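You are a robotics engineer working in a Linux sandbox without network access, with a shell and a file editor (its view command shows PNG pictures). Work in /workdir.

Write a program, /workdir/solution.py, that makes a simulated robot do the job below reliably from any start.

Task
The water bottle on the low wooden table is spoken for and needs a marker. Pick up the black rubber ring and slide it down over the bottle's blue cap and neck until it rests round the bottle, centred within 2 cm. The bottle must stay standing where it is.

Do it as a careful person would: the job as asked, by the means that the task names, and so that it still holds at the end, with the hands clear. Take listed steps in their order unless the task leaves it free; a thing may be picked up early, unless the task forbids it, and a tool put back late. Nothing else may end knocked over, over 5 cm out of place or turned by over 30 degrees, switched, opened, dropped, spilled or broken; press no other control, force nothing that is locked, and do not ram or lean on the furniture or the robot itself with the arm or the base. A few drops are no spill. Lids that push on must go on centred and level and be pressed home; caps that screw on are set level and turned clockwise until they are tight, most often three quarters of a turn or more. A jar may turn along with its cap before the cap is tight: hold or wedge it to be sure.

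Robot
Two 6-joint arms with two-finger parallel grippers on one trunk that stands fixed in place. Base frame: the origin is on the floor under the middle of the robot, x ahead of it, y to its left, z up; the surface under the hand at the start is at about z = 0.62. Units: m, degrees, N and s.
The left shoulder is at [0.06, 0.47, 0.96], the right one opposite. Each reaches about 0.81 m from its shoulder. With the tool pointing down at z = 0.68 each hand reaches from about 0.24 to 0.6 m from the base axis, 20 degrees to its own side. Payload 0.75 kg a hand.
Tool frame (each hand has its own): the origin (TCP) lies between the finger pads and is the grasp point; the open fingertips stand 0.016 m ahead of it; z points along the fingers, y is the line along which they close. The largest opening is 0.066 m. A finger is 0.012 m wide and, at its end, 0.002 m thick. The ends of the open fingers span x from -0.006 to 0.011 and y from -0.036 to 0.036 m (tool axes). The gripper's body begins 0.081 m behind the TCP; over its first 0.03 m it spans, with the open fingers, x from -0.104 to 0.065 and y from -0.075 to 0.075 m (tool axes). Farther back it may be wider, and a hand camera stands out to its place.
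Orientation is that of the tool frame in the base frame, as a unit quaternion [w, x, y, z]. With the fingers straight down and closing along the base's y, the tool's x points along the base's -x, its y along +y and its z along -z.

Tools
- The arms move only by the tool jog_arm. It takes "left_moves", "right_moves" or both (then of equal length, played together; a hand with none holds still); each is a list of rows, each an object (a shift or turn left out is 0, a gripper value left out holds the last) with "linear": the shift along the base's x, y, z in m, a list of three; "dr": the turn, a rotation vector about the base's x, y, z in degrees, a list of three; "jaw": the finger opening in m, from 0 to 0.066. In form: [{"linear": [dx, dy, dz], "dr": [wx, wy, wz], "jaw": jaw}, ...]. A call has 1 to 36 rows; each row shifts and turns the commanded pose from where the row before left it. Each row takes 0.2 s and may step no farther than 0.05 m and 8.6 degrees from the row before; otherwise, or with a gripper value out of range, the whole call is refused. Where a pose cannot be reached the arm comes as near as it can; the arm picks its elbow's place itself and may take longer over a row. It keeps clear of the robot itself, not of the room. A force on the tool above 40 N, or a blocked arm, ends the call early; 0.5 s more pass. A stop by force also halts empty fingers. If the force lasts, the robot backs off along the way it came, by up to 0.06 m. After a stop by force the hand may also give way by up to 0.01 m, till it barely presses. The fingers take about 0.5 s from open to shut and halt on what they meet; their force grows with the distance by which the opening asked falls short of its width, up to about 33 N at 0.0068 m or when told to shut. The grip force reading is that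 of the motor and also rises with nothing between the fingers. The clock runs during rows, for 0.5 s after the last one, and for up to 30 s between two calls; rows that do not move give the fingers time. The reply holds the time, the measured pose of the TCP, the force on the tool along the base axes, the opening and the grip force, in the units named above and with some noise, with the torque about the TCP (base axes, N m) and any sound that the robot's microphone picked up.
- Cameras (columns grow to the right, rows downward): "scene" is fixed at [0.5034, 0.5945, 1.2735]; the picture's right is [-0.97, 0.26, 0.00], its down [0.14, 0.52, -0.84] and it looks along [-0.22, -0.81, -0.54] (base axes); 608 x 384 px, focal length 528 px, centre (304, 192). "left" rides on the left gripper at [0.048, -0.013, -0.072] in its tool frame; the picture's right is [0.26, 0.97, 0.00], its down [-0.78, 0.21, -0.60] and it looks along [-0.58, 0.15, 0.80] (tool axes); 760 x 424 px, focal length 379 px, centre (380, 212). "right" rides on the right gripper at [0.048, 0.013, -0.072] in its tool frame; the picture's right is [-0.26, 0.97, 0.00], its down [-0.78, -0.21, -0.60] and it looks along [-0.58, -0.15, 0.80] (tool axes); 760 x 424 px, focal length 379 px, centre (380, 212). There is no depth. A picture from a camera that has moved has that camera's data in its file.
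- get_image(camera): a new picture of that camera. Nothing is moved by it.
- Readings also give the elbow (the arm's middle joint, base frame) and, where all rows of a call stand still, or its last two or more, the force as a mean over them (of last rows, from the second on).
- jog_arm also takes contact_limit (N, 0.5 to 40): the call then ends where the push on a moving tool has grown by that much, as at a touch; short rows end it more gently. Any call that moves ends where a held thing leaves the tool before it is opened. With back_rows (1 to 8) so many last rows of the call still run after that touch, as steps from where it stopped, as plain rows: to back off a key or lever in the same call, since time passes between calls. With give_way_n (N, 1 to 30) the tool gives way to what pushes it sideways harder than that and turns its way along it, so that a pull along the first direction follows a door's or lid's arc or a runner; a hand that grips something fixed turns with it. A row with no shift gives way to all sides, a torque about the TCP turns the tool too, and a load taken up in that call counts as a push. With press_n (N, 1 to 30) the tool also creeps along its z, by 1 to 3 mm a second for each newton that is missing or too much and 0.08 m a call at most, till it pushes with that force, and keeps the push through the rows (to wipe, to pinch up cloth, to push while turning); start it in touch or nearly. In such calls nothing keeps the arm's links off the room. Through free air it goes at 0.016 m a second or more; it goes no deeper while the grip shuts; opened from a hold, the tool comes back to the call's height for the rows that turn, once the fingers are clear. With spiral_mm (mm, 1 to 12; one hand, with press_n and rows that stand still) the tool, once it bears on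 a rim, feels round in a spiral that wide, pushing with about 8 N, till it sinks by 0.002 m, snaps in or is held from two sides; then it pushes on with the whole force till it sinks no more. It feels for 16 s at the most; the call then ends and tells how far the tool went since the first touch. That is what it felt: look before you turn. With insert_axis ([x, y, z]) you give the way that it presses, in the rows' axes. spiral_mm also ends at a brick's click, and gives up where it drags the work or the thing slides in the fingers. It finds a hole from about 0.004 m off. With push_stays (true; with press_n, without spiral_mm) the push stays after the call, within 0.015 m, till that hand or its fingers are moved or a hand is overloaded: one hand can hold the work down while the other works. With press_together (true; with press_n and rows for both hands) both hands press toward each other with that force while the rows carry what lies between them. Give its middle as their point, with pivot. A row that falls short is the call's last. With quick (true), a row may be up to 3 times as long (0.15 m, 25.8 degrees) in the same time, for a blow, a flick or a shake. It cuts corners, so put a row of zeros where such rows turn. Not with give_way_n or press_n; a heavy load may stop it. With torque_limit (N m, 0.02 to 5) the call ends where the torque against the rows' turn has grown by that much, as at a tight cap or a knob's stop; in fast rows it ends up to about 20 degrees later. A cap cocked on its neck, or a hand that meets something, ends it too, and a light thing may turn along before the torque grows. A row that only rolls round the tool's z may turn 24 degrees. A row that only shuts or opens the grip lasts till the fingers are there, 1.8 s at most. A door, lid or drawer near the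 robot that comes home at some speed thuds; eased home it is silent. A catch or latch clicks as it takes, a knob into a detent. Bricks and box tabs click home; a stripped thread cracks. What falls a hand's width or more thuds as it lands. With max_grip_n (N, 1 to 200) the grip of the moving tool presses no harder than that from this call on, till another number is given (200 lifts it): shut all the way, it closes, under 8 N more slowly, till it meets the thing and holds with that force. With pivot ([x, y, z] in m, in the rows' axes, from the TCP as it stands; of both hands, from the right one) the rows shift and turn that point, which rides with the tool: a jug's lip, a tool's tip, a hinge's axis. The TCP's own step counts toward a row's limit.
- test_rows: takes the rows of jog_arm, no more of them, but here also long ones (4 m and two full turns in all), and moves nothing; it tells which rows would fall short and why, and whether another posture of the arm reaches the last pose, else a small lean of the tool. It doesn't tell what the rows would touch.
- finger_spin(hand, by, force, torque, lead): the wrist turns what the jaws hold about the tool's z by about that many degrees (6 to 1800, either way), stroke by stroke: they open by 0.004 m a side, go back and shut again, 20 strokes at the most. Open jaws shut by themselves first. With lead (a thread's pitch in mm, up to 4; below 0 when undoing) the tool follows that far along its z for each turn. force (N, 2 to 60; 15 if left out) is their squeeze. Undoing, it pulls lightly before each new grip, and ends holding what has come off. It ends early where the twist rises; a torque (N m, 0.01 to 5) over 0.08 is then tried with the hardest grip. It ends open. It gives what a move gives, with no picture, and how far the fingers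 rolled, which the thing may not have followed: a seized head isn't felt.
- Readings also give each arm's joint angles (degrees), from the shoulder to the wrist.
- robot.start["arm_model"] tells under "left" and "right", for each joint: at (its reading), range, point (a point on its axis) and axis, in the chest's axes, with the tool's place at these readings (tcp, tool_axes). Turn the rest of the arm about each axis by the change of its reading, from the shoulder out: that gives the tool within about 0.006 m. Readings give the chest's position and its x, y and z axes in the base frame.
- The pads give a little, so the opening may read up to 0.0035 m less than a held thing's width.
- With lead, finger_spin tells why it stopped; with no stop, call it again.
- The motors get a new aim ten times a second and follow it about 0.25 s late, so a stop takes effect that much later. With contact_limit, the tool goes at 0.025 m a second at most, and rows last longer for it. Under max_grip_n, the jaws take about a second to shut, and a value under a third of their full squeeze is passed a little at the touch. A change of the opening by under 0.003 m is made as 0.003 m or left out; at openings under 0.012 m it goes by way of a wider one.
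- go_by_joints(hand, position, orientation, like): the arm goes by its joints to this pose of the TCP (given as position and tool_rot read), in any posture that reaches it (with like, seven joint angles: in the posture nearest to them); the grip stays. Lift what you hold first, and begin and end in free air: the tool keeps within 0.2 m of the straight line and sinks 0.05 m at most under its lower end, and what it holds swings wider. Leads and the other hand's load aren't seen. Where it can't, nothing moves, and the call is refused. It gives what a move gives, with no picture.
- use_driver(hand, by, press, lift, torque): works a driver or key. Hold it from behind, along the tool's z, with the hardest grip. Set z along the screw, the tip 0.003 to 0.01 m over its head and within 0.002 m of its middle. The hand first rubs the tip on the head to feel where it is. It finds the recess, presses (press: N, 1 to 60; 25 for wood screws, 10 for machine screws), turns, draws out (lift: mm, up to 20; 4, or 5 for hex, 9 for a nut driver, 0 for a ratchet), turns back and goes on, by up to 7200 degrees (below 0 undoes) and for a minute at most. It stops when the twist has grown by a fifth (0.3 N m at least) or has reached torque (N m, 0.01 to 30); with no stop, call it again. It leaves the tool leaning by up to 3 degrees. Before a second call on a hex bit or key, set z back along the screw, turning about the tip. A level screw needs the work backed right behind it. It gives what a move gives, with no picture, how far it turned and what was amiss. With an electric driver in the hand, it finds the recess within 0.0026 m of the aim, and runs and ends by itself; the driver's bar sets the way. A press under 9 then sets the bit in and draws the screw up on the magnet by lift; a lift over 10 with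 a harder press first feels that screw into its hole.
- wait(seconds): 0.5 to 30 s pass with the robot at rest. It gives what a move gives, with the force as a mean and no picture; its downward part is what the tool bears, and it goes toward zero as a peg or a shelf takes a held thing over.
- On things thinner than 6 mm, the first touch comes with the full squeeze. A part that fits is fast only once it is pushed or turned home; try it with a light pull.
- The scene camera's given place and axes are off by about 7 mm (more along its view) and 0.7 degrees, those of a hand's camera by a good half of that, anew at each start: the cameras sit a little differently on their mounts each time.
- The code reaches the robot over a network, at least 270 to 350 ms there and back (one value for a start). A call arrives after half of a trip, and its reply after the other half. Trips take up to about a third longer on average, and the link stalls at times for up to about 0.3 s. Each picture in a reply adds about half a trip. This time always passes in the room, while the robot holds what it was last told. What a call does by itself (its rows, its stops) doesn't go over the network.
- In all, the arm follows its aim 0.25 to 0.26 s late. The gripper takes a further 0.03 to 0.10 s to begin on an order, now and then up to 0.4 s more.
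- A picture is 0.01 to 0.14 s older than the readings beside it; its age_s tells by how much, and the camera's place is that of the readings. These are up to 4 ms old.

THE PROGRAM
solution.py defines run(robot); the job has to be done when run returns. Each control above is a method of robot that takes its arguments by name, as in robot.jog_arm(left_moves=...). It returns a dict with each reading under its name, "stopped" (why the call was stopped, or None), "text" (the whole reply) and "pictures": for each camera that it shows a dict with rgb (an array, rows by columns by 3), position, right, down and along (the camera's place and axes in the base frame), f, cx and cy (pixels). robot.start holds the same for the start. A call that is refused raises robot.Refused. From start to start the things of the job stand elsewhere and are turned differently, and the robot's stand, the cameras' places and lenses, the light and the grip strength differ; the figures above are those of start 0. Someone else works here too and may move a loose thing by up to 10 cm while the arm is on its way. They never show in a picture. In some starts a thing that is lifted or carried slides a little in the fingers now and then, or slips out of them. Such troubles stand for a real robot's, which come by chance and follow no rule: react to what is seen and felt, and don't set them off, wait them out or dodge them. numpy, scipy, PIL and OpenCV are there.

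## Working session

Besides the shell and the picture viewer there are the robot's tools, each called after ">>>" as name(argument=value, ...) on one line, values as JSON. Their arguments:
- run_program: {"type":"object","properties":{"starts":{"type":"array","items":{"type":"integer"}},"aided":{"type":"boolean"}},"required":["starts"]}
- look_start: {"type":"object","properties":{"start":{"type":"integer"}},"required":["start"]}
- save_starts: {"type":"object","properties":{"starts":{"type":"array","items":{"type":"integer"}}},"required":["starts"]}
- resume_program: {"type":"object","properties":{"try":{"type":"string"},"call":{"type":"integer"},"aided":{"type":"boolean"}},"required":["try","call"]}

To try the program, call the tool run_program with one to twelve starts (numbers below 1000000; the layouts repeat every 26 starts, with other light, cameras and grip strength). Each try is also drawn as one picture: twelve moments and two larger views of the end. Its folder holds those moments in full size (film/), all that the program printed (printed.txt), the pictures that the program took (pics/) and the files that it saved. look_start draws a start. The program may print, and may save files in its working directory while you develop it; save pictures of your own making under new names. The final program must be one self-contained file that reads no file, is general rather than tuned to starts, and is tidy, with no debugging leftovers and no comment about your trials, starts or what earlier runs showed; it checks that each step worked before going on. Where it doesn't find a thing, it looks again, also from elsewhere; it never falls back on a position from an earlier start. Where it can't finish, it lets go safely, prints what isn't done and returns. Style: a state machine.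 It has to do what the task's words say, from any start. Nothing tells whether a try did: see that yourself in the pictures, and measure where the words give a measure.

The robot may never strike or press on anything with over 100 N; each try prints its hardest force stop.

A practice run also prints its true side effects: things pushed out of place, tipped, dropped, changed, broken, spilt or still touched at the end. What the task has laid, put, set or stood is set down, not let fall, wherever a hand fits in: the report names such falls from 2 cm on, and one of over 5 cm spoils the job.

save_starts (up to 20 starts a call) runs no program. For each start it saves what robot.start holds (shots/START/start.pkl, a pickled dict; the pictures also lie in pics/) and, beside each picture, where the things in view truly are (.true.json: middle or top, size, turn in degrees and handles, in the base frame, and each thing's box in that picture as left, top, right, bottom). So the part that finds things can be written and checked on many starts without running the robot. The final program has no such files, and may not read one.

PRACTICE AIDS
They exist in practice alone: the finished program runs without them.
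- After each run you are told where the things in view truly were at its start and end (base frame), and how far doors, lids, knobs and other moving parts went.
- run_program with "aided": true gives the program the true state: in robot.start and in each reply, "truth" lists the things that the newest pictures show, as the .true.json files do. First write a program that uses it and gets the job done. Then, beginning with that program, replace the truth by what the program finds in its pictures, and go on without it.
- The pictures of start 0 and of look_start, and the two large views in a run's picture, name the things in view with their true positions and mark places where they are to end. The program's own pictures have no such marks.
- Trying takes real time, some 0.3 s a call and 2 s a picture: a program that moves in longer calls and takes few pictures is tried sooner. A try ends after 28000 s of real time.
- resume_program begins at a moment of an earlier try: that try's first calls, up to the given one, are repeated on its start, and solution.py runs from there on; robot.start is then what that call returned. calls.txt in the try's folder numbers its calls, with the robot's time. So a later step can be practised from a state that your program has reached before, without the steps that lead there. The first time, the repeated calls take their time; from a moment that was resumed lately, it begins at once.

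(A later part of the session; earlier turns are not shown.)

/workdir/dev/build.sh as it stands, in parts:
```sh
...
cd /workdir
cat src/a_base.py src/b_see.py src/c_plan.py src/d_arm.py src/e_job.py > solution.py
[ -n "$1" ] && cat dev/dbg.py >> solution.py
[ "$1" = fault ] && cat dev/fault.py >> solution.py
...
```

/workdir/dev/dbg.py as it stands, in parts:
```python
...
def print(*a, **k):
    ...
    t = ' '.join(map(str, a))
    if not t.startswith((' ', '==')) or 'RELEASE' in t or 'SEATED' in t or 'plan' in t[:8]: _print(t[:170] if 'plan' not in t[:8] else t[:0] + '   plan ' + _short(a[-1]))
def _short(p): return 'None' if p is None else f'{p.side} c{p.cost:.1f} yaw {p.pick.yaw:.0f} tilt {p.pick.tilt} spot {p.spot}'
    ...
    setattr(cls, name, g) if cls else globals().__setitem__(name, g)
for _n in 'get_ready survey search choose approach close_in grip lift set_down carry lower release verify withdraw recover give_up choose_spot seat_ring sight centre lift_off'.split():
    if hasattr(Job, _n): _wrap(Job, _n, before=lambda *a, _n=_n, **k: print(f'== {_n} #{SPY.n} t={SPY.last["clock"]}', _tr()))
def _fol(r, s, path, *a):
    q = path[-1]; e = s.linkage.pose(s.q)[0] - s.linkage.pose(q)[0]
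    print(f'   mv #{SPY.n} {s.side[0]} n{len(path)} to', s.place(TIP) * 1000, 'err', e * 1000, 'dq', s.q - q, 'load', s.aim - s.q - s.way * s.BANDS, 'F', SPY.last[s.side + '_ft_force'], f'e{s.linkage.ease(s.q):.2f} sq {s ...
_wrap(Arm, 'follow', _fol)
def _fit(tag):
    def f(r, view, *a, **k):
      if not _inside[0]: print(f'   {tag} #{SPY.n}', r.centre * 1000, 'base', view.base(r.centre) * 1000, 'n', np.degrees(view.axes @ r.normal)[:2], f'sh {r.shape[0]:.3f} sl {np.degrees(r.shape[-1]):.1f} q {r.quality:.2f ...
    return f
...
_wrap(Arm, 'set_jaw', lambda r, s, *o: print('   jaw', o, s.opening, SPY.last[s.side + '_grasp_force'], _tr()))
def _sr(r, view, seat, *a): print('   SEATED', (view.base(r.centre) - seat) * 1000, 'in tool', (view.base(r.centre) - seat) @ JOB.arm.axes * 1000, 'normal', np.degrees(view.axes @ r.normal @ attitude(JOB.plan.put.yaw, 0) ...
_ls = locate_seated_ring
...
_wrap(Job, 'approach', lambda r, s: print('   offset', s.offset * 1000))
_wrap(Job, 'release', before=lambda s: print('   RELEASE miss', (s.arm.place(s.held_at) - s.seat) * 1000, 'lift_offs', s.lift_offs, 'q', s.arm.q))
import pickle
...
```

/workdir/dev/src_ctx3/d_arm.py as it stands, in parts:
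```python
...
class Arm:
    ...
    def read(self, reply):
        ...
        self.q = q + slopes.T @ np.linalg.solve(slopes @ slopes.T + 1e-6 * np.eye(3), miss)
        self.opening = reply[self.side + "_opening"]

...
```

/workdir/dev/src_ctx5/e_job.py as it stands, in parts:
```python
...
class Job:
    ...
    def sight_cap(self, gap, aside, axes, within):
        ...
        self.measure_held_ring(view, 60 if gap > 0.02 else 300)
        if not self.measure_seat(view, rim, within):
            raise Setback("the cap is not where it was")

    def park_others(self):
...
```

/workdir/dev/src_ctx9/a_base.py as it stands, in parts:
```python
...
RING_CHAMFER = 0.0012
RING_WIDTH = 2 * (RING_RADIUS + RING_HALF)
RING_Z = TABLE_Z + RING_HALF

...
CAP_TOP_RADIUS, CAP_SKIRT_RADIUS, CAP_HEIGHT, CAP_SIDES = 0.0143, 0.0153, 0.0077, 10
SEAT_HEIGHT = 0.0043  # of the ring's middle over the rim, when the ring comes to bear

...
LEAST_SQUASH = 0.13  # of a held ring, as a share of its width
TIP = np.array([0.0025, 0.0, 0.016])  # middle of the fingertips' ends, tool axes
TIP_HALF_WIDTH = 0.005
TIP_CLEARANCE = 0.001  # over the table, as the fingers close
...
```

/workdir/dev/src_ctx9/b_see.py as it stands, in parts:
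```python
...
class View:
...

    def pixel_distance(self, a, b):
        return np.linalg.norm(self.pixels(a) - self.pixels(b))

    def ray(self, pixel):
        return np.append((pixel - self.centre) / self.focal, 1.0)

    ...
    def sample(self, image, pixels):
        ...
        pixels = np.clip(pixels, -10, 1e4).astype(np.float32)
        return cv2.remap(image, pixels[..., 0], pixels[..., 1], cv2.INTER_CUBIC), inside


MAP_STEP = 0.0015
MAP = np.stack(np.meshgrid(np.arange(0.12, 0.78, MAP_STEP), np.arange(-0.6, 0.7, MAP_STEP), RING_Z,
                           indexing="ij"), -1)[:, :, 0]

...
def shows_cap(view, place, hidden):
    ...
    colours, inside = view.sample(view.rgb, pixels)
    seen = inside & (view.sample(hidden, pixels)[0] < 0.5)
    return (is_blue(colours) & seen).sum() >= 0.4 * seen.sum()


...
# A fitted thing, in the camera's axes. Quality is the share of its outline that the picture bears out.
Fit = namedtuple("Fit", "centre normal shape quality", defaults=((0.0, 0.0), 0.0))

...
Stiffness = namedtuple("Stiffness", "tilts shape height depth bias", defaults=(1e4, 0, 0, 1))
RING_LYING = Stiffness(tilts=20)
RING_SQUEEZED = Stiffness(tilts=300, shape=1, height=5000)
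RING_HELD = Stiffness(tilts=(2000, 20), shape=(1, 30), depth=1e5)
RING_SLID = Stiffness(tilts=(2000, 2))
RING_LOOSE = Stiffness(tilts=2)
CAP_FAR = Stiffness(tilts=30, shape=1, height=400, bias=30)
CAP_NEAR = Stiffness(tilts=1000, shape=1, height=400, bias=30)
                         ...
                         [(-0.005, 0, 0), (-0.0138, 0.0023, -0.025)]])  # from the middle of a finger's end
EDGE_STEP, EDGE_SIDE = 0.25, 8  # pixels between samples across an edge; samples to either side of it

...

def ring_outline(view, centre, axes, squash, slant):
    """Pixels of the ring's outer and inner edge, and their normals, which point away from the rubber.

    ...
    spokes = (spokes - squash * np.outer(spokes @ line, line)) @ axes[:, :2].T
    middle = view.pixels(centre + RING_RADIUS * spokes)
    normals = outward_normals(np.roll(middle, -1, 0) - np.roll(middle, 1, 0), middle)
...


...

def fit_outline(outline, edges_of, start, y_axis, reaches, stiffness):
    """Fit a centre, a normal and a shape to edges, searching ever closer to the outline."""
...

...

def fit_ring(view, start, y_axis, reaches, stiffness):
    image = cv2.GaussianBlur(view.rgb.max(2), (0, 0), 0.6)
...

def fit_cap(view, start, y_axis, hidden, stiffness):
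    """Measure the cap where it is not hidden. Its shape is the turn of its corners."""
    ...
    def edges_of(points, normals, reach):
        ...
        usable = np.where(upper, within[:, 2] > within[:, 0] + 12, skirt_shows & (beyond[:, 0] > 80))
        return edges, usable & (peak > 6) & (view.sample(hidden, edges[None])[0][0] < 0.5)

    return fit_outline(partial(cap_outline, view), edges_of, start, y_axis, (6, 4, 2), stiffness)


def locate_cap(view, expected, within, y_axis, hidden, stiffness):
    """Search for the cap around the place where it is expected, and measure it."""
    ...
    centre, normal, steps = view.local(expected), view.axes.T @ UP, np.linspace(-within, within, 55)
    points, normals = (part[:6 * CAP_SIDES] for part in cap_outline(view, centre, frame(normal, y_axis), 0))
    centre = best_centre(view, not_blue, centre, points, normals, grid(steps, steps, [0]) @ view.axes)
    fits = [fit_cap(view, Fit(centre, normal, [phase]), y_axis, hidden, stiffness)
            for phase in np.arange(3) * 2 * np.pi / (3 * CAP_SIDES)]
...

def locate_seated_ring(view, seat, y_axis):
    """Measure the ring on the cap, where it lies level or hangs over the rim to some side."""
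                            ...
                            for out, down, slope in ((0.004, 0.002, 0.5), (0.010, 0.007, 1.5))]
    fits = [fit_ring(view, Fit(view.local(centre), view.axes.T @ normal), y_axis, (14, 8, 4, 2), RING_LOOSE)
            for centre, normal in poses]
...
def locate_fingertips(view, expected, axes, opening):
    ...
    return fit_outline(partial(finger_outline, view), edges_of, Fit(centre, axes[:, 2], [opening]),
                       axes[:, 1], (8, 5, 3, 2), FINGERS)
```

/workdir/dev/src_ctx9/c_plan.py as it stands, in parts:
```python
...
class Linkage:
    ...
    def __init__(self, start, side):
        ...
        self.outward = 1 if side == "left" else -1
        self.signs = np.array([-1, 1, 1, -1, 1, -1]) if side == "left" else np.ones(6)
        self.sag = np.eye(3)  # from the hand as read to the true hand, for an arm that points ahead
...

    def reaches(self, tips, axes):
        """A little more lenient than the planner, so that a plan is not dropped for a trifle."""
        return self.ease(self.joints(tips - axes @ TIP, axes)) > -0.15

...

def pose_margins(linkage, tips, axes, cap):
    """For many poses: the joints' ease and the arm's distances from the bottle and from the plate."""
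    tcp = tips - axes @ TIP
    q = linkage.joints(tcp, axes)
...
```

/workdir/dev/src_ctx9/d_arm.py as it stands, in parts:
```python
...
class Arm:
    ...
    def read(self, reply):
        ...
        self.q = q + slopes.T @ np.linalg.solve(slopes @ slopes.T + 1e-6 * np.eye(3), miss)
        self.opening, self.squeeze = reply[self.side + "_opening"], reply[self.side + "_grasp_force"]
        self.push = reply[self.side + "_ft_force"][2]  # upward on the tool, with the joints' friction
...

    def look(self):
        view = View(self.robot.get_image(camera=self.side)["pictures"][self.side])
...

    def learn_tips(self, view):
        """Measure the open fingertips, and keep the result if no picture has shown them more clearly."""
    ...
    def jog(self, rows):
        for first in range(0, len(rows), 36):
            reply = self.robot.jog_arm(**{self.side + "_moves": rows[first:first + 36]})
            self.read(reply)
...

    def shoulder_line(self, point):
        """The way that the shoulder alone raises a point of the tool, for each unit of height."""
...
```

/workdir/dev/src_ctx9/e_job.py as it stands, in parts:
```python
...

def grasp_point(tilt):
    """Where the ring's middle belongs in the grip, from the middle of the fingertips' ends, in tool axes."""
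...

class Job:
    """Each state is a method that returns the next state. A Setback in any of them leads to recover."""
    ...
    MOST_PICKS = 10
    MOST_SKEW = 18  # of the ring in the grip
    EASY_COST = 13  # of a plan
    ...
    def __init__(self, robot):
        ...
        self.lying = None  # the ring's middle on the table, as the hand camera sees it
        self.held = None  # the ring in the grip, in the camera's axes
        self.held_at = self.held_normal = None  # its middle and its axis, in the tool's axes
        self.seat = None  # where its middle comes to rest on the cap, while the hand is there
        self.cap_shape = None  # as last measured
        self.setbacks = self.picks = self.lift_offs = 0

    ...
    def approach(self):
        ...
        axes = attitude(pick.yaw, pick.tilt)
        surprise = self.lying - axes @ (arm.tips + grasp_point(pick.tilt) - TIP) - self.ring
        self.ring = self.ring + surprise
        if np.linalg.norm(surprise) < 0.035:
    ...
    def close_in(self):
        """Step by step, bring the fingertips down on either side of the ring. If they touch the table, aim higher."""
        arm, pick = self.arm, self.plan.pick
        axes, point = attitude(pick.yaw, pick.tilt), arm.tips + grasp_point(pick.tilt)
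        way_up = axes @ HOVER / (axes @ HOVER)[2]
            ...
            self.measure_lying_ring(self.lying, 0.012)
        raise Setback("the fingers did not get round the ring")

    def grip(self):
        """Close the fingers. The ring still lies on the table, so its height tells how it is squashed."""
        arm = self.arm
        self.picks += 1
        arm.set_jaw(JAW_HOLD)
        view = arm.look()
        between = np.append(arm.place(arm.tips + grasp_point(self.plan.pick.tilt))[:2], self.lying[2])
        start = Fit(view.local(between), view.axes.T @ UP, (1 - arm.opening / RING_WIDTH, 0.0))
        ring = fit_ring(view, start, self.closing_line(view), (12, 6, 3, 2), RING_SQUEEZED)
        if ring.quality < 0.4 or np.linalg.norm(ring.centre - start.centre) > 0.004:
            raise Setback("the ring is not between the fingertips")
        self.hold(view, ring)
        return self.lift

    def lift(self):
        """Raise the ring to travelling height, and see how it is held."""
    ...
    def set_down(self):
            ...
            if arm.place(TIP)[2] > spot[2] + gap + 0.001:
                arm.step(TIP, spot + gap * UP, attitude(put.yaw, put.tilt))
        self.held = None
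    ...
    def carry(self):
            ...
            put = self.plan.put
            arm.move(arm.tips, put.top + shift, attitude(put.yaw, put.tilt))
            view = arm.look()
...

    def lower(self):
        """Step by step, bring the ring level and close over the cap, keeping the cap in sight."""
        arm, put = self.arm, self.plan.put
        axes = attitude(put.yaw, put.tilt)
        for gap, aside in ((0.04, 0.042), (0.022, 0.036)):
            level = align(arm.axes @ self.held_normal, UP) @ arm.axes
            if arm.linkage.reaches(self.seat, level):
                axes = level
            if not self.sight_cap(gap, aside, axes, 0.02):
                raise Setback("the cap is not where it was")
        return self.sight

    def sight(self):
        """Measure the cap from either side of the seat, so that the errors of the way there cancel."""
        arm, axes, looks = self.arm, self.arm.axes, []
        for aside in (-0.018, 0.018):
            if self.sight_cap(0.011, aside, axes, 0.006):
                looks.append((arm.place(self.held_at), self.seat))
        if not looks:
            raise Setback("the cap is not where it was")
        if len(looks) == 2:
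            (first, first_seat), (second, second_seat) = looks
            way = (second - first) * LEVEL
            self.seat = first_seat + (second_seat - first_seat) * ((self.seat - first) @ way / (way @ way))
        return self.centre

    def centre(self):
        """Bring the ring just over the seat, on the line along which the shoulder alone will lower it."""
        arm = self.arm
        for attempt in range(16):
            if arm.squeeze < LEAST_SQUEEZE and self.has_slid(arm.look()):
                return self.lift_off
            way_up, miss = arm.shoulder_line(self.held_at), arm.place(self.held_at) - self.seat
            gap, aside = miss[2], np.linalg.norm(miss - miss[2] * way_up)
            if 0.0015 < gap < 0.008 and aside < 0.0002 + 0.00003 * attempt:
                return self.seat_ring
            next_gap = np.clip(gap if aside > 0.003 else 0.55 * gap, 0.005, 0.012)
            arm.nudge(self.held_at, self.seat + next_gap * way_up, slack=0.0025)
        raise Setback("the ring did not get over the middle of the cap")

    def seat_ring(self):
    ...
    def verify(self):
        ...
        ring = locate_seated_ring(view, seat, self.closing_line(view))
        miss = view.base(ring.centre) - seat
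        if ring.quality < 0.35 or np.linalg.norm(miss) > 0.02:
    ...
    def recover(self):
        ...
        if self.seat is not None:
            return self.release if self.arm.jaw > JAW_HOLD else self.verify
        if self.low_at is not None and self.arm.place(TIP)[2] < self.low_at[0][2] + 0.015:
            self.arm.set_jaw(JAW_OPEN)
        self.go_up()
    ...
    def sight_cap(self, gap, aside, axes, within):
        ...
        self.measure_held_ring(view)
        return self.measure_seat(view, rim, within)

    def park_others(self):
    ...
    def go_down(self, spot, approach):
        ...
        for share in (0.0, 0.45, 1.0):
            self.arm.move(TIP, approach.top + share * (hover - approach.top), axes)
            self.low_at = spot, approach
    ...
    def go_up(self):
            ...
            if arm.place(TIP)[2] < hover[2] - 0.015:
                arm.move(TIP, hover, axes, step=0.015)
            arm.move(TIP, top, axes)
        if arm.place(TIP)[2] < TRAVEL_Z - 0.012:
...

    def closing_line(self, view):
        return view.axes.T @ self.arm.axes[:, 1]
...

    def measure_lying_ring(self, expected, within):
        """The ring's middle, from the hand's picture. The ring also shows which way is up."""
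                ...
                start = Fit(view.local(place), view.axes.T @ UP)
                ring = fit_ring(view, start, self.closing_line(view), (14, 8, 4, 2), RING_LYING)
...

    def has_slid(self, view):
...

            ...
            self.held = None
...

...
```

View /workdir/dev/m.png

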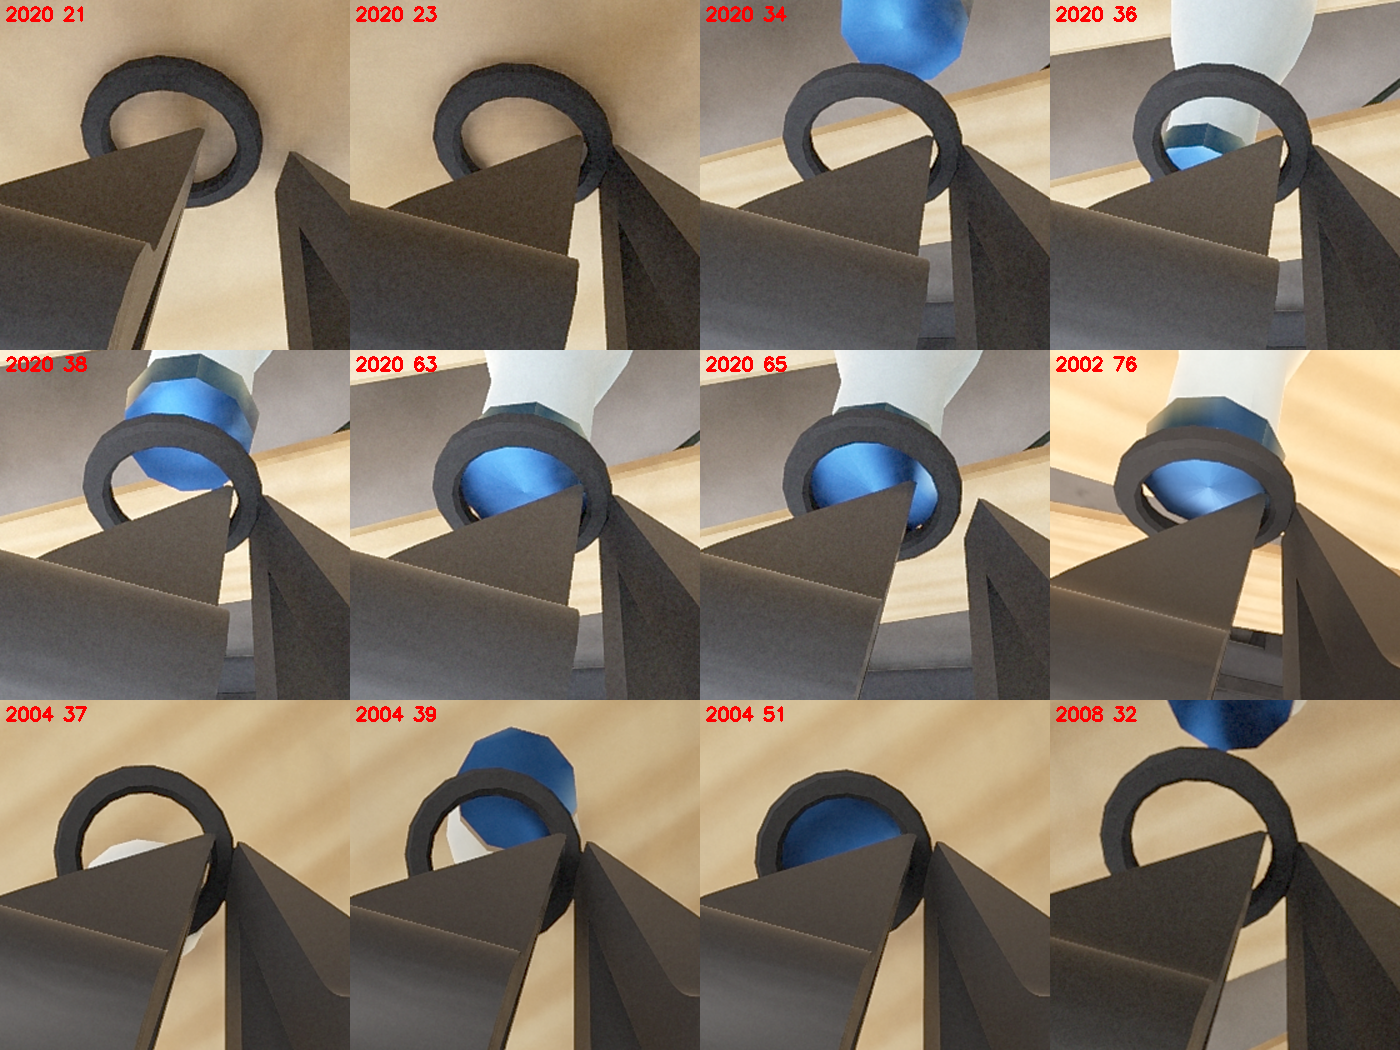

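```bash
cd /workdir && python3 - <<'E'
import glob,re,numpy as np
np.set_printoptions(precision=2,suppress=True,linewidth=200)
D=[]
for f in sorted(glob.glob('runs/0[45]*/log.txt')):
    L=open(f).read()
    for m in re.finditer(r'== sight .*?sighted',L,re.S):
        c=re.findall(r'CAP #\d+ \[[^]]*\] base \[([^]]*)\].*? q ([\d.]+)',m[0]); r=re.findall(r'ring #\d+ \[[^]]*\] base \[([^]]*)\]',m[0])
        if len(c)==2 and min(float(x[1]) for x in c)>0.2:
            a,b=[np.array(x[0].split(),float) for x in c]; w=np.array(r[-1].split(),float)-np.array(r[0].split(),float); w[2]=0; w/=np.linalg.norm(w)
            D.append([(b-a)@w,(b-a)@np.cross([0,0,1],w),(b-a)[2]])
D=np.array(D); print(len(D),D.mean(0),D.std(0),np.percentile(np.abs(D),90,axis=0))
T=[]
for f in sorted(glob.glob('runs/04[17]*/log.txt')+glob.glob('runs/058*/log.txt')):
    L=open(f).read(); t=re.findall(r'pick=Approach\(.*?tilt=np.float64\(([-\d.]+)\)',L); s=re.findall(r'and (\d+) degrees off level',L)
    if t and s: T.append((float(t[-1]),int(s[-1])))
print(sorted(T))
E
python3 - <<'E'
s=open('/workdir/dev/wall.py').read()
s+='''
JAW_HOLD = 0.0
RING_SQUEEZED = Stiffness(tilts=100, height=2000); RING_HELD = Stiffness(tilts=20, depth=1e3); RING_SLID = Stiffness(tilts=2)
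def _sj(s, opening):
    s.jaw = opening
    reply = s.robot.jog_arm(**{s.side + "_moves": [{"jaw": opening}] + [s.STILL] * 4}, max_grip_n=4); s.read(reply)
    print('   jaw', opening, s.opening, s.squeeze, reply['stopped'], _tr())
Arm.set_jaw = _sj
def _lower(self):
    arm, put = self.arm, self.plan.put
    axes = attitude(put.yaw, put.tilt)
    for gap, aside in ((0.04, 0.042), (0.022, 0.022)):
        level = align(arm.axes @ self.held_normal, UP) @ arm.axes
        if arm.linkage.reaches(self.seat, level):
            axes = level
        if not self.sight_cap(gap, aside, axes, 0.02):
            raise Setback("the cap is not where it was")
    return self.sight
def _sight(self):
    if not self.sight_cap(0.011, 0.016, self.arm.axes, 0.006): raise Setback("the cap is not where it was")
    return self.centre
Job.lower, Job.sight = _lower, _sight
'''
open('/workdir/dev/wall.py','w').write(s)
E
sh dev/build.sh dev && cat dev/wall.py >> solution.py && python3 -c "import solution" && rm -rf log.txt __pycache__
```

```text
118 [-0.02  0.33 -0.27] [0.46 1.95 0.57] [0.74 3.51 1.08]
[(-37.5, 1), (-25.0, 9), (-22.5, 12), (-17.5, 24), (-5.0, 6), (-5.0, 9), (-2.5, 7), (-2.5, 8), (-2.5, 10), (0.0, 1), (0.0, 8), (0.0, 12), (0.0, 16), (2.5, 5), (2.5, 6), (5.0, 8), (7.5, 2), (10.0, 0), (10.0, 3), (10.0, 3), (10.0, 18), (12.5, 1), (12.5, 5), (15.0, 4), (15.0, 4), (15.0, 7), (15.0, 9), (15.0, 11), (17.5, 6), (17.5, 10), (17.5, 41), (20.0, 47), (22.5, 15), (25.0, 3), (27.5, 2), (30.0, 23)]
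```

>>> run_program(starts=[2002,2003,2004,2008,2017,2022], aided=true)

```text
start 2002: the program ran to its end; ended at 177 s after 126 calls; force stops 0; side effects: none; picture: runs/101_start2002/film.png
truly, at the start (base frame, m): rubber sealing ring middle [0.362, 0.0, 0.623], turned 124.0 degrees; water bottle middle [0.513, 0.015, 0.733], turned -29.0 degrees; copper washer middle [0.4, -0.187, 0.622], turned 45.0 degrees
truly, at the end (base frame, m): rubber sealing ring middle [0.516, 0.018, 0.847], turned 115.0 degrees; water bottle middle [0.513, 0.015, 0.733], turned -29.0 degrees; copper washer middle [0.4, -0.187, 0.622], turned 45.0 degrees
   plan left c6.2 yaw -27 tilt 22.5 spot None
   RELEASE miss [ 0.66  0.09 -1.45] lift_offs 7 119
   SEATED [ 4.24  0.89 -4.39] in tool [-0.28  3.54  5.05] normal [-0.35 30.18] q 0.62  ring[0.516, 0.018, 0.847] t32 bot[0.513, 0.015] t0
The ring rests on the cap, 4 mm off the bottle's axis and 32 degrees off level. Its hole is narrower than the cap, so it has not gone down the neck.
end 126 176.8  ring[0.516, 0.018, 0.847] t32 bot[0.513, 0.015] t0

start 2003: the program ran to its end; ended at 101 s after 64 calls; force stops 0; side effects: none; picture: runs/101_start2003/film.png
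truly, at the start (base frame, m): rubber sealing ring middle [0.355, -0.058, 0.623], turned 73.0 degrees; water bottle middle [0.524, 0.057, 0.733], turned 72.0 degrees; copper washer middle [0.446, -0.3, 0.622], turned 90.0 degrees
truly, at the end (base frame, m): rubber sealing ring middle [0.528, 0.057, 0.847], turned 95.0 degrees; water bottle middle [0.524, 0.057, 0.733], turned 72.0 degrees
   plan left c7.1 yaw -60 tilt 25.0 spot None
   RELEASE miss [ 0.3  -0.14  0.33] lift_offs 1 57
   SEATED [ 3.63  0.51 -3.58] in tool [-0.55  2.79  4.27] normal [-16.92  19.2 ] q 0.62  ring[0.528, 0.057, 0.847] t27 bot[0.524, 0.057] t0
The ring rests on the cap, 4 mm off the bottle's axis and 27 degrees off level. Its hole is narrower than the cap, so it has not gone down the neck.
end 64 99.9  ring[0.528, 0.057, 0.847] t27 bot[0.524, 0.057] t0

start 2004: the program ran to its end; ended at 96 s after 60 calls; force stops 0; side effects: none; picture: runs/101_start2004/film.png
truly, at the start (base frame, m): rubber sealing ring middle [0.339, 0.007, 0.623], turned 46.0 degrees; water bottle middle [0.361, -0.1, 0.733], turned 115.0 degrees
truly, at the end (base frame, m): rubber sealing ring middle [0.36, -0.101, 0.849], turned 71.0 degrees; water bottle middle [0.361, -0.1, 0.733], turned 115.0 degrees; copper washer middle [0.52, 0.11, 0.622], turned -135.0 degrees
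   plan left c3.8 yaw 61 tilt -30.0 spot None
   RELEASE miss [0.05 0.09 0.22] lift_offs 0 53
   SEATED [-0.38 -0.2  -0.88] in tool [-0.33  0.31  0.87] normal [1.04 0.93] q 0.85  ring[0.36, -0.101, 0.849] t2 bot[0.361, -0.1] t0
The ring rests on the cap, 0 mm off the bottle's axis and 1 degrees off level. Its hole is narrower than the cap, so it has not gone down the neck.
end 60 95.4  ring[0.36, -0.101, 0.849] t2 bot[0.361, -0.1] t0

start 2008: the program ran to its end; ended at 78 s after 45 calls; force stops 0; side effects: none; picture: runs/101_start2008/film.png
truly, at the start (base frame, m): rubber sealing ring middle [0.474, 0.153, 0.623], turned 143.0 degrees; water bottle middle [0.397, 0.176, 0.733], turned 6.0 degrees
truly, at the end (base frame, m): rubber sealing ring middle [0.398, 0.176, 0.849], turned 93.0 degrees; water bottle middle [0.397, 0.176, 0.733], turned 5.0 degrees
   plan left c0.0 yaw 7 tilt -2.5 spot None
   RELEASE miss [0.37 0.02 1.01] lift_offs 0 39
   SEATED [ 0.99  0.07 -0.56] in tool [-0.75  0.71  0.48] normal [-2.89  1.17] q 0.93  ring[0.398, 0.176, 0.849] t3 bot[0.397, 0.176] t0
The ring rests on the cap, 1 mm off the bottle's axis and 3 degrees off level. Its hole is narrower than the cap, so it has not gone down the neck.
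end 45 77.2  ring[0.398, 0.176, 0.849] t3 bot[0.397, 0.176] t0

start 2017: the program ran to its end; ended at 46 s after 25 calls; force stops 0; side effects: sealring is still touched; picture: runs/101_start2017/film.png
truly, at the start (base frame, m): rubber sealing ring middle [0.495, -0.051, 0.623], turned 39.0 degrees; water bottle middle [0.393, 0.293, 0.733], turned -33.0 degrees
truly, at the end (base frame, m): rubber sealing ring middle [0.473, -0.08, 0.898], turned 33.0 degrees; water bottle middle [0.393, 0.293, 0.733], turned -33.0 degrees; copper washer middle [0.41, -0.134, 0.622], turned 90.0 degrees; napkin middle [0.349, 0.85, 0.622], its own corners [[0.479, 0.789, 0.621], [0.477, 0.795, 0.622], [0.471, 0.791, 0.623], [0.469, 0.787, 0.624]], 26% lying open
   plan right c10.1 yaw 43 tilt 25.0 spot [0.41 0.01 0.62]
end 25 45.4  ring[0.473, -0.08, 0.898] t4 bot[0.393, 0.293] t0

start 2022: the program ran to its end; ended at 38 s after 17 calls; force stops 0; side effects: none; picture: runs/101_start2022/film.png
truly, at the start (base frame, m): rubber sealing ring middle [0.288, 0.015, 0.623], turned -98.0 degrees; water bottle middle [0.499, 0.095, 0.733], turned 108.0 degrees; copper washer middle [0.374, -0.25, 0.622], turned 90.0 degrees
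truly, at the end (base frame, m): rubber sealing ring middle [0.288, 0.015, 0.623], turned -98.0 degrees; water bottle middle [0.499, 0.095, 0.733], turned 108.0 degrees; copper washer middle [0.374, -0.25, 0.622], turned 90.0 degrees
   plan left c1.0 yaw -123 tilt 10.0 spot None
Setback: the ring is not where it was.
end 17 37.0  ring[0.288, 0.015, 0.623] t0 bot[0.499, 0.095] t0
```

```bash
cd /workdir && cat > dev/wl.sh <<'E'
grep -E "^==|^   (ring|CAP|cap|jaw|hand|RELEASE|sighted)" runs/$1_start$2/log.txt | sed -n '/== grip/,$p' | grep -v "^== \(centre\|seat\|lift\|lower\|carry\|sight\)" | sed -E 's/^   (ring|CAP|cap) (#[0-9]+) \[[^]]*\] base/\1 \2/; s/ bot\[.*\] t/ b/; s/  +/ /g; s/ t=[0-9.]+//; s/sh .* q/q/' | cut -c1-140
E
sh dev/wl.sh 101 2003; echo; sh dev/wl.sh 101 2002 | grep -v "^cap\|^CAP" | awk 'NR<6 || NR%3==0' ; sh dev/wl.sh 101 2002 | tail -7; echo; sh dev/wl.sh 101 2004 | grep -v CAP | awk '!s[$1$2]++'
```

```text
== grip 19
 jaw 0.0 0.0059 4.4 None ring[0.357, -0.059, 0.623] t1 b0
ring #21 [353.81 -59.45 623.93] n [0.23 0.01] q 0.63 ring[0.357, -0.059, 0.623] t1 b0
ring #25 [340.33 -21.04 897.18] n [-1.03 -1.43] q 0.71 ring[0.345, -0.02, 0.895] t2 b0
ring #28 [501.32 64.81 903.2 ] n [ 0.02 -0.22] q 0.71 ring[0.506, 0.065, 0.901] t0 b0
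CAP #28 [519.82 57.02 846.87] n [0.23 0.05] q 0.51 ring[0.506, 0.065, 0.901] t0 b0
ring #31 [513.45 64.51 891.33] n [-0.16 -0.26] q 0.71 ring[0.518, 0.065, 0.89] t1 b0
CAP #31 [520.33 56.44 846.91] n [0.06 0.11] q 0.34 ring[0.518, 0.065, 0.89] t1 b0
ring #33 [514.37 63.88 874.95] n [-0.01 0.09] q 0.71 ring[0.519, 0.064, 0.873] t0 b0
CAP #33 [520.05 56.86 847.36] n [-0.03 -0.2 ] q 0.53 ring[0.519, 0.064, 0.873] t0 b0
ring #37 [517.19 58.75 862.44] n [0.48 0.2 ] q 0.71 ring[0.521, 0.059, 0.861] t1 b0
CAP #37 [519.78 56.61 847.56] n [ 0. -0.] q 0.50 ring[0.521, 0.059, 0.861] t1 b0
cap #43 [519.85 56.68 847.56] n [-0. 0.] q 0.26 ring[0.525, 0.056, 0.851] t1 b0
ring #45 [521.23 54.9 858.67] n [0.31 0.5 ] q 0.67 ring[0.525, 0.056, 0.857] t1 b0
cap #57 [519.62 56.53 847.56] n [-0. 0.] q 0.21 ring[0.524, 0.057, 0.849] t1 b0
ring #57 [519.92 56.22 850.97] n [ 0.52 -0.07] q 0.50 ring[0.524, 0.057, 0.849] t1 b0
 RELEASE miss [ 0.3 -0.14 0.33] lift_offs 1 57
 jaw 0.013 0.0131 0.4 None ring[0.524, 0.058, 0.849] t1 b0
 hand [-0.91 -0.39 -1.42] ring[0.524, 0.058, 0.849] t1 b0
== verify #61 ring[0.528, 0.057, 0.847] t27 b0
 jaw 0.05 0.0499 0.0 None ring[0.528, 0.057, 0.847] t27 b0

== grip 21
 jaw 0.0 0.0056 3.6 None ring[0.364, -0.002, 0.623] t1 b0
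ring #23 [361.82 -1.31 621.33] n [0.22 0.47] q 0.64 ring[0.364, -0.002, 0.623] t1 b0
ring #27 [323.37 14.05 899.47] n [ 1.45 -0.1 ] q 0.74 ring[0.326, 0.016, 0.901] t2 b0
ring #30 [481.99 41.77 899.2 ] n [ 1.82 -0.05] q 0.67 ring[0.484, 0.042, 0.9] t3 b0
ring #32 [502.04 18.49 888.5 ] n [-0.02 0.47] q 0.72 ring[0.504, 0.019, 0.889] t1 b0
ring #47 [511.62 14.2 860.14] n [-0.01 0.21] q 0.72 ring[0.513, 0.015, 0.86] t0 b0
ring #67 [509.54 17.42 859.31] n [0.95 0.7 ] q 0.72 ring[0.511, 0.018, 0.859] t1 b0
ring #96 [509.82 14.11 858.12] n [1.45 1.55] q 0.71 ring[0.512, 0.015, 0.858] t2 b0
ring #119 [511.22 15.15 849.49] n [2.91 2.04] q 0.58 ring[0.513, 0.016, 0.85] t4 b0
 hand [ 0.46 -0.07 -1.78] ring[0.516, 0.018, 0.847] t32 b0
cap #119 [510.51 14.79 846.21] n [-0. 0.] q 0.19 ring[0.513, 0.016, 0.85] t4 b0
ring #119 [511.22 15.15 849.49] n [2.91 2.04] q 0.58 ring[0.513, 0.016, 0.85] t4 b0
 RELEASE miss [ 0.66 0.09 -1.45] lift_offs 7 119
 jaw 0.013 0.0135 0.1 None ring[0.516, 0.018, 0.847] t31 b0
 hand [ 0.46 -0.07 -1.78] ring[0.516, 0.018, 0.847] t32 b0
== verify #123 ring[0.516, 0.018, 0.847] t32 b0
 jaw 0.05 0.0504 0.1 None ring[0.516, 0.018, 0.847] t32 b0

== grip 19
 jaw 0.0 0.0049 5.4 None ring[0.339, 0.008, 0.623] t0 b0
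ring #21 [333.34 3.87 618.73] n [0. 0.01] q 0.43 ring[0.339, 0.008, 0.623] t0 b0
ring #25 [342.36 19.26 900.67] n [-0.18 -1.2 ] q 0.56 ring[0.344, 0.025, 0.905] t2 b0
ring #28 [357.29 -76.86 895.58] n [-2.98 -4.16] q 0.55 ring[0.359, -0.07, 0.898] t2 b0
ring #31 [364.28 -61.7 886.49] n [0.28 0.49] q 0.54 ring[0.366, -0.055, 0.89] t5 b0
ring #33 [359.24 -80.04 867.09] n [0.26 0.27] q 0.56 ring[0.362, -0.074, 0.871] t5 b0
ring #36 [360.35 -91.03 856.52] n [0.56 1.07] q 0.46 ring[0.363, -0.085, 0.86] t5 b0
cap #53 [ 357.76 -106.68 841.33] n [0. 0.] q 0.00 ring[0.361, -0.1, 0.85] t3 b0
ring #53 [ 357.53 -106.29 846.03] n [0.04 1.89] q 0.34 ring[0.361, -0.1, 0.85] t3 b0
 RELEASE miss [0.05 0.09 0.22] lift_offs 0 53
 jaw 0.013 0.0126 0.0 None ring[0.36, -0.101, 0.849] t2 b0
 hand [-0.38 -0.01 0.29] ring[0.36, -0.101, 0.849] t2 b0
== verify #57 ring[0.36, -0.101, 0.849] t2 b0
 jaw 0.05 0.0497 0.1 None ring[0.36, -0.101, 0.849] t2 b0
```

```bash
cd /workdir && python3 - <<'E'
import re
def edit(name, pairs):
    s=open(name).read()
    for a,b in pairs:
        if isinstance(a,tuple):
            i=s.index(a[0]); j=s.index(a[1],i); s=s[:i]+b+s[j:]
        else:
            assert a in s,(name,a); s=s.replace(a,b)
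    open(name,'w').write(s)

edit('src/a_base.py',[
("RING_WIDTH = 2 * (RING_RADIUS + RING_HALF)\n",""),
(("SEAT_HEIGHT =","TIP = np"),'''SEAT_HEIGHT = 0.0033  # of the ring's middle over the rim, when the ring comes to bear
RELEASE_GAP, RELEASE_PLAY = 0.002, 0.001  # a touch while the ring is held would rock the bottle under it

JAW_WIDE = 0.066
JAW_OPEN = 0.050
JAW_ASTRIDE = 0.030  # with the ring's wall between the fingers, one of them is in the middle of the hole
JAW_RELEASE = 0.016
GRIP_FORCE = 4.0  # N; a harder grip squeezes the wall out
LEAST_OPENING = 0.0025  # of fingers that hold the wall
'''),
])

edit('src/b_see.py',[
('defaults=((0.0, 0.0), 0.0))','defaults=((), 0.0))'),
(("RING_LYING =","CAP_FAR ="),'''RING_LYING = Stiffness(tilts=20)
RING_HELD = Stiffness(tilts=20, depth=2000)
RING_LOOSE = Stiffness(tilts=2)
'''),
(("def ring_outline(","    middle = view"),'''def ring_outline(view, centre, axes):
    """Pixels of the ring's outer and inner edge, and their normals, which point away from the rubber."""
    spokes = np.column_stack([np.cos(RING_SPOKES), np.sin(RING_SPOKES)]) @ axes[:, :2].T
'''),
("def fit_outline(outline, edges_of, start, y_axis, reaches, stiffness):","def fit_outline(outline, edges_of, start, reaches, stiffness, y_axis=RIGHT):"),
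("EDGE_STEP, EDGE_SIDE =","RIGHT = np.array([1.0, 0.0, 0.0])  # in the picture\nEDGE_STEP, EDGE_SIDE ="),
(("def fit_ring(","def fit_cap("),'''def hidden_pixels(view, tips, axes, opening, ring):
    """The pixels that the fingers and the ring, if given, cover, and a few more. All is in the camera's axes."""
    hidden = np.zeros(view.rgb.shape[:2], np.uint8)
    if ring is not None:
        rubber = ring_outline(view, ring.centre, frame(ring.normal, RIGHT))[0]
        cv2.fillPoly(hidden, [np.round(edge).astype(np.int32) for edge in np.split(rubber, 2)], 1)
    corners = np.concatenate([FINGER_EDGES[0], FINGER_EDGES[2]])
    corners[[0, 3]] += corners[[0, 3]] - corners[[1, 2]]
    for side in (-1, 1):
        finger = view.pixels(tips + ((corners + [0, opening / 2, 0]) * [1, side, 1]) @ axes.T)
        cv2.fillPoly(hidden, [np.round(finger).astype(np.int32)], 1)
    return cv2.dilate(hidden, np.ones((7, 7), np.uint8)).astype(np.float32)


def fit_ring(view, start, hidden, reaches, stiffness):
    """Measure the ring where it is not hidden. Only that part of it counts for the quality."""
    image = cv2.GaussianBlur(view.rgb.max(2), (0, 0), 0.6)

    def edges_of(points, normals, reach):
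        edges, peak, rubber, beyond = nearest_edges(view, image, points, normals, reach, lambda slope: slope)
        return edges, (peak > 8) & (rubber < 110) & (beyond > 1.3 * rubber + 25) & view.shows(edges, hidden)

    ring = fit_outline(partial(ring_outline, view), edges_of, start, reaches, stiffness)
    shown = view.shows(ring_outline(view, ring.centre, frame(ring.normal, RIGHT))[0], hidden).mean()
    return ring._replace(quality=ring.quality / max(shown, 0.5))


'''),
("def fit_cap(view, start, y_axis, hidden, stiffness):","def fit_cap(view, start, hidden, stiffness):"),
("(view.sample(hidden, edges[None])[0][0] < 0.5)","view.shows(edges, hidden)"),
("edges_of, start, y_axis, (6, 4, 2), stiffness)","edges_of, start, (6, 4, 2), stiffness)"),
("def locate_cap(view, expected, within, y_axis, hidden, stiffness):","def locate_cap(view, expected, within, hidden, stiffness):"),
("frame(normal, y_axis), 0))","frame(normal, RIGHT), 0))"),
("Fit(centre, normal, [phase]), y_axis, hidden","Fit(centre, normal, [phase]), hidden"),
("def locate_seated_ring(view, seat, y_axis):","def locate_seated_ring(view, seat, hidden):"),
("view.axes.T @ normal), y_axis, (14","view.axes.T @ normal), hidden, (14"),
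("axes[:, 1], (8, 5, 3, 2), FINGERS)","(8, 5, 3, 2), FINGERS, axes[:, 1])"),
(("    def pixel_distance(","    def ray("),""),
("cv2.INTER_CUBIC), inside\n",'''cv2.INTER_CUBIC), inside

    def shows(self, pixels, hidden):
        """Which of a list of pixels are not hidden."""
        return self.sample(hidden, pixels[None])[0][0] < 0.5
'''),
("inside & (view.sample(hidden, pixels)[0] < 0.5)","inside & view.shows(pixels[0], hidden)"),
])

edit('src/c_plan.py',[
("        self.signs =","        self.grasp = TIP - [0, self.outward * GRASP_ASIDE, 0]  # on the camera's side, where the fingers hide least\n        self.signs ="),
("def reaches(self, tips, axes):","def reaches(self, ring, axes):"),
("self.joints(tips - axes @ TIP, axes)","self.joints(ring - axes @ self.grasp, axes)"),
("def pose_margins(linkage, tips, axes, cap):","def pose_margins(linkage, ring, axes, cap):"),
("tcp = tips - axes @ TIP","tcp = ring - axes @ linkage.grasp"),
])
edit('src/a_base.py',[("TIP_HALF_WIDTH =","GRASP_ASIDE = 0.0149  # from there to the middle of a ring that is held by its wall\nTIP_HALF_WIDTH =")])

edit('src/d_arm.py',[
('self.opening, self.squeeze = reply[self.side + "_opening"], reply[self.side + "_grasp_force"]','self.opening = reply[self.side + "_opening"]'),
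('rows[first:first + 36]})','rows[first:first + 36]}, max_grip_n=GRIP_FORCE)'),
("    def shoulder_line(",'''    def rest(self):
        """Aim every joint at the middle of its band, so that none of them slips on."""
        self.follow([self.q], 0.008)

    def rise(self, point, height):
        """By the shoulder alone, raise a point of the tool above a height."""
        for _ in range(7):
            place = self.place(point)
            if place[2] > height:
                return
            self.nudge(point, np.append(place[:2], height + 0.005), gain=0)
        raise Setback(f"the {self.side} hand does not rise")

    def shoulder_line('''),
("    def learn_tips(",'''    def hidden(self, view, ring=None):
        return hidden_pixels(view, view.local(self.place(self.tips)), view.axes.T @ self.axes, self.opening, ring)

    def learn_tips('''),
("    def look(self):",'''    def grasp_point(self, tilt):
        """Where the ring's middle belongs in the grip, in tool axes."""
        lower_corner = np.array([np.sign(tilt) * TIP_HALF_WIDTH, 0.0, 0.0])
        inward = lower_corner[0] * max(1 - abs(tilt) / 50, 0)
        from_corner = np.array([inward, 0.0, RING_HALF - TIP_CLEARANCE]) @ attitude(0, tilt)
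        return self.linkage.grasp + self.tips - TIP + lower_corner + from_corner

    def look(self):'''),
])

edit('src/e_job.py',[
(("def grasp_point(","class Job:"),""),
("self.setbacks = self.picks = self.lift_offs = 0","self.setbacks = self.picks = self.checks = 0"),
("axes @ (arm.tips + grasp_point(pick.tilt) - TIP)","axes @ (arm.grasp_point(pick.tilt) - arm.linkage.grasp)"),
('"""Step by step, bring the fingertips down on either side of the ring. If they touch the table, aim higher."""\n        arm, pick = self.arm, self.plan.pick\n',
 '"""Step by step, bring the fingertips down astride the ring\'s wall. If they touch the table, aim higher."""\n        arm, pick = self.arm, self.plan.pick\n        arm.set_jaw(JAW_ASTRIDE)\n'),
("arm.tips + grasp_point(pick.tilt)\n","arm.grasp_point(pick.tilt)\n"),
("the fingers did not get round the ring","the fingers did not get astride the ring's wall"),
(("    def grip(self):","    def lift(self):"),'''    def grip(self):
        """Close the fingers on the ring's wall, so that the ring stays round."""
        arm = self.arm
        self.picks += 1
        self.checks = 0
        arm.set_jaw(0.0)
        view = arm.look()
        self.held = Fit(view.local(self.lying), view.axes.T @ UP)
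        self.measure_held_ring(view)
        return self.lift

'''),
("arm.step(TIP, spot + gap * UP","arm.step(arm.linkage.grasp, spot + gap * UP"),
("        self.held = None\n        arm.set_jaw(JAW_OPEN)\n","        self.held = None\n        arm.set_jaw(JAW_ASTRIDE)\n"),
("arm.move(arm.tips, put.top + shift","arm.move(self.held_at, put.top + shift"),
(("    def lower(self):","        miss = view.base(ring.centre) - seat"),'''    def lower(self):
        """Step by step, bring the ring level and close over the cap, keeping the cap in sight."""
        arm, put = self.arm, self.plan.put
        axes = attitude(put.yaw, put.tilt)
        for gap, aside, within in ((0.04, 0.028, 0.02), (0.023, 0.022, 0.02), (0.013, 0.016, 0.006)):
            level = align(arm.axes @ self.held_normal, UP) @ arm.axes
            if arm.linkage.reaches(self.seat, level):
                axes = level
            self.sight_cap(gap, aside, axes, within)
        return self.centre

    def centre(self):
        """Get the ring onto the line along which the shoulder alone lowers it, then down to just over the seat."""
        arm, goal = self.arm, self.seat + RELEASE_GAP * UP
        for attempt in range(40):
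            way_up, miss = arm.shoulder_line(self.held_at), arm.place(self.held_at) - goal
            gap, off_line, play = miss[2], np.linalg.norm(miss - miss[2] * way_up), 0.00025 + 0.00001 * attempt
            if arm.opening < LEAST_OPENING or (abs(gap) < RELEASE_PLAY and np.linalg.norm(miss[:2]) < play):
                return self.check
            if gap < -RELEASE_PLAY:
                arm.rise(self.held_at, goal[2] + RELEASE_PLAY)
            elif gap < RELEASE_PLAY:
                arm.nudge(self.held_at, goal + gap * UP, slack=0.0025)
            elif off_line < play:
                arm.nudge(self.held_at, goal, gain=0)
            else:
                next_gap = np.clip(gap if off_line > 0.003 else 0.55 * gap, 0.004, 0.012)
                arm.nudge(self.held_at, goal + next_gap * way_up, slack=0.0025)
        raise Setback("the ring did not get over the middle of the cap")

    def check(self):
        """With the arm at rest, see in one picture that the ring is level and over the middle of the cap."""
        arm = self.arm
        self.checks += 1
        arm.rest()
        view = arm.look()
        self.measure_held_ring(view)
        self.check_seat(view)
        miss = arm.place(self.held_at) - self.seat - RELEASE_GAP * UP
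        skew, leniency = angle_between(arm.axes @ self.held_normal, UP), 1 + self.checks / 8
        if max(np.linalg.norm(miss[:2]) / 0.00035, abs(miss[2]) / RELEASE_PLAY, skew / 2.5) < leniency:
            return self.release
        if self.checks >= self.MOST_CHECKS:
            raise Setback("the ring does not come to rest level over the cap")
        if skew / 2.5 < leniency and self.checks % 4:
            return self.centre
        arm.rise(self.held_at, self.seat[2] + 0.008)
        return self.lower

    def release(self):
        """Open the fingers until both are clear of the wall."""
        self.held = None
        self.arm.set_jaw(JAW_RELEASE)
        return self.verify

    def verify(self):
        """Lift the fingers out, and see that the ring stays on the cap."""
        arm, seat = self.arm, self.seat
        self.seat = None
        arm.rise(self.held_at, seat[2] + 0.015)
        arm.set_jaw(JAW_WIDE)
        view = arm.look()
        ring = locate_seated_ring(view, seat, arm.hidden(view))
'''),
("    MOST_SKEW =","    MOST_CHECKS = 12  # over the cap, for each pick\n    MOST_SKEW ="),
("self.arm.jaw > JAW_HOLD","self.arm.jaw > 0"),
("+ 0.015:\n            self.arm.set_jaw(JAW_OPEN)","+ 0.015:\n            self.arm.set_jaw(JAW_ASTRIDE)"),
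("        return self.measure_seat(view, rim, within)\n",'        if not self.measure_seat(view, rim, within):\n            raise Setback("the cap is not where it was")\n'),
("self.arm.move(TIP, approach.top","self.arm.move(self.arm.linkage.grasp, approach.top"),
("arm.move(TIP, hover, axes","arm.move(arm.linkage.grasp, hover, axes"),
("arm.move(TIP, top, axes","arm.move(arm.linkage.grasp, top, axes"),
(("    def closing_line(","    def measure_lying_ring("),""),
("fit_ring(view, start, self.closing_line(view), (14","fit_ring(view, start, self.arm.hidden(view), (14"),
(("    def has_slid(","    def measure_seat("),'''    def measure_held_ring(self, view):
        """Follow the ring in the fingers, in which it may have slid or turned."""
        arm, before, hidden = self.arm, self.held, self.arm.hidden(view)
        fits = [fit_ring(view, before, hidden, (8, 4, 2), RING_HELD)]
        if fits[0].quality < 0.7:
            turns = Rotation.from_rotvec(np.outer([0, -20, 20, -45, 45], arm.axes[:, 1] @ view.axes), degrees=True)
            fits += [fit_ring(view, before._replace(normal=normal), hidden, (20, 12, 6, 3, 2), RING_LOOSE)
                     for normal in turns.apply(before.normal)]
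        ring = max(fits, key=lambda fit: fit.quality + 0.1 * (fit is fits[0]))
        if arm.opening < LEAST_OPENING or ring.quality < 0.35 or np.linalg.norm(ring.centre - before.centre) > 0.012:
            self.held = None
            raise Setback("the ring is not in the fingers")
        self.held, self.held_at = ring, arm.in_tool(view.base(ring.centre))
        self.held_normal = arm.axes.T @ view.axes @ ring.normal

'''),
("within, self.closing_line(view), self.hidden(view), stiffness)","within, self.arm.hidden(view, self.held), stiffness)"),
("SEAT_HEIGHT * UP, self.hidden(view)","SEAT_HEIGHT * UP, self.arm.hidden(view, self.held)"),
("start, self.closing_line(view), hidden, CAP_COVERED","start, hidden, CAP_COVERED"),
])
s=open('dev/dbg.py').read(); open('dev/dbg_squash.py','w').write(s)
s=s.replace("seat_ring sight centre lift_off","centre check").replace("sq {s.squeeze} ","").replace("f'sh {r.shape[0]:.3f} sl {np.degrees(r.shape[-1]):.1f} q {r.quality:.2f}'","f'q {r.quality:.2f}'")
s=s.replace("'lift_offs', s.lift_offs, 'q', s.arm.q","'checks', s.checks, '#', SPY.n")
s=s.replace("print('   SEATED', (view.base(r.centre) - seat) * 1000, 'in tool', (view.base(r.centre) - seat) @ JOB.arm.axes * 1000, 'normal', np.degrees(view.axes @ r.normal @ attitude(JOB.plan.put.yaw, 0))[:2],","print('   SEATED', (view.base(r.centre) - seat) @ attitude(JOB.plan.put.yaw, 0) * 1000,")
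s=s.replace("if not t.startswith((' ', '==')) or","if not t.startswith((' ', '==', 'end', 'The ring rests')) or")
open('dev/dbg.py','w').write(s)
E
sh dev/build.sh dev; python3 -m pyflakes solution.py 2>&1 | head; grep -n "closing_line\|squeeze\|y_axis\|lift_off" src/*
```

```text
python3.13: No module named pyflakes
src/a_base.py:34:GRIP_FORCE = 4.0  # N; a harder grip squeezes the wall out
src/b_see.py:215:def fit_outline(outline, edges_of, start, reaches, stiffness, y_axis=RIGHT):
src/b_see.py:217:    axes = frame(start.normal, y_axis)Traceback (most recent call last):
  File "<string>", line 1, in <module>
    import solution
  File "/workdir/solution.py", line 1270, in <module>
    _wrap(Job, 'sight', lambda r, s: print('   sighted', s.seat * 1000))
    ~~~~~^^^^^^^^^^^^^^^^^^^^^^^^^^^^^^^^^^^^^^^^^^^^^^^^^^^^^^^^^^^^^^^
  File "/workdir/solution.py", line 1237, in _wrap
    f = getattr(cls, name) if cls else globals()[name]
        ~~~~~~~^^^^^^^^^^^
AttributeError: type object 'Job' has no attribute 'sight'
```

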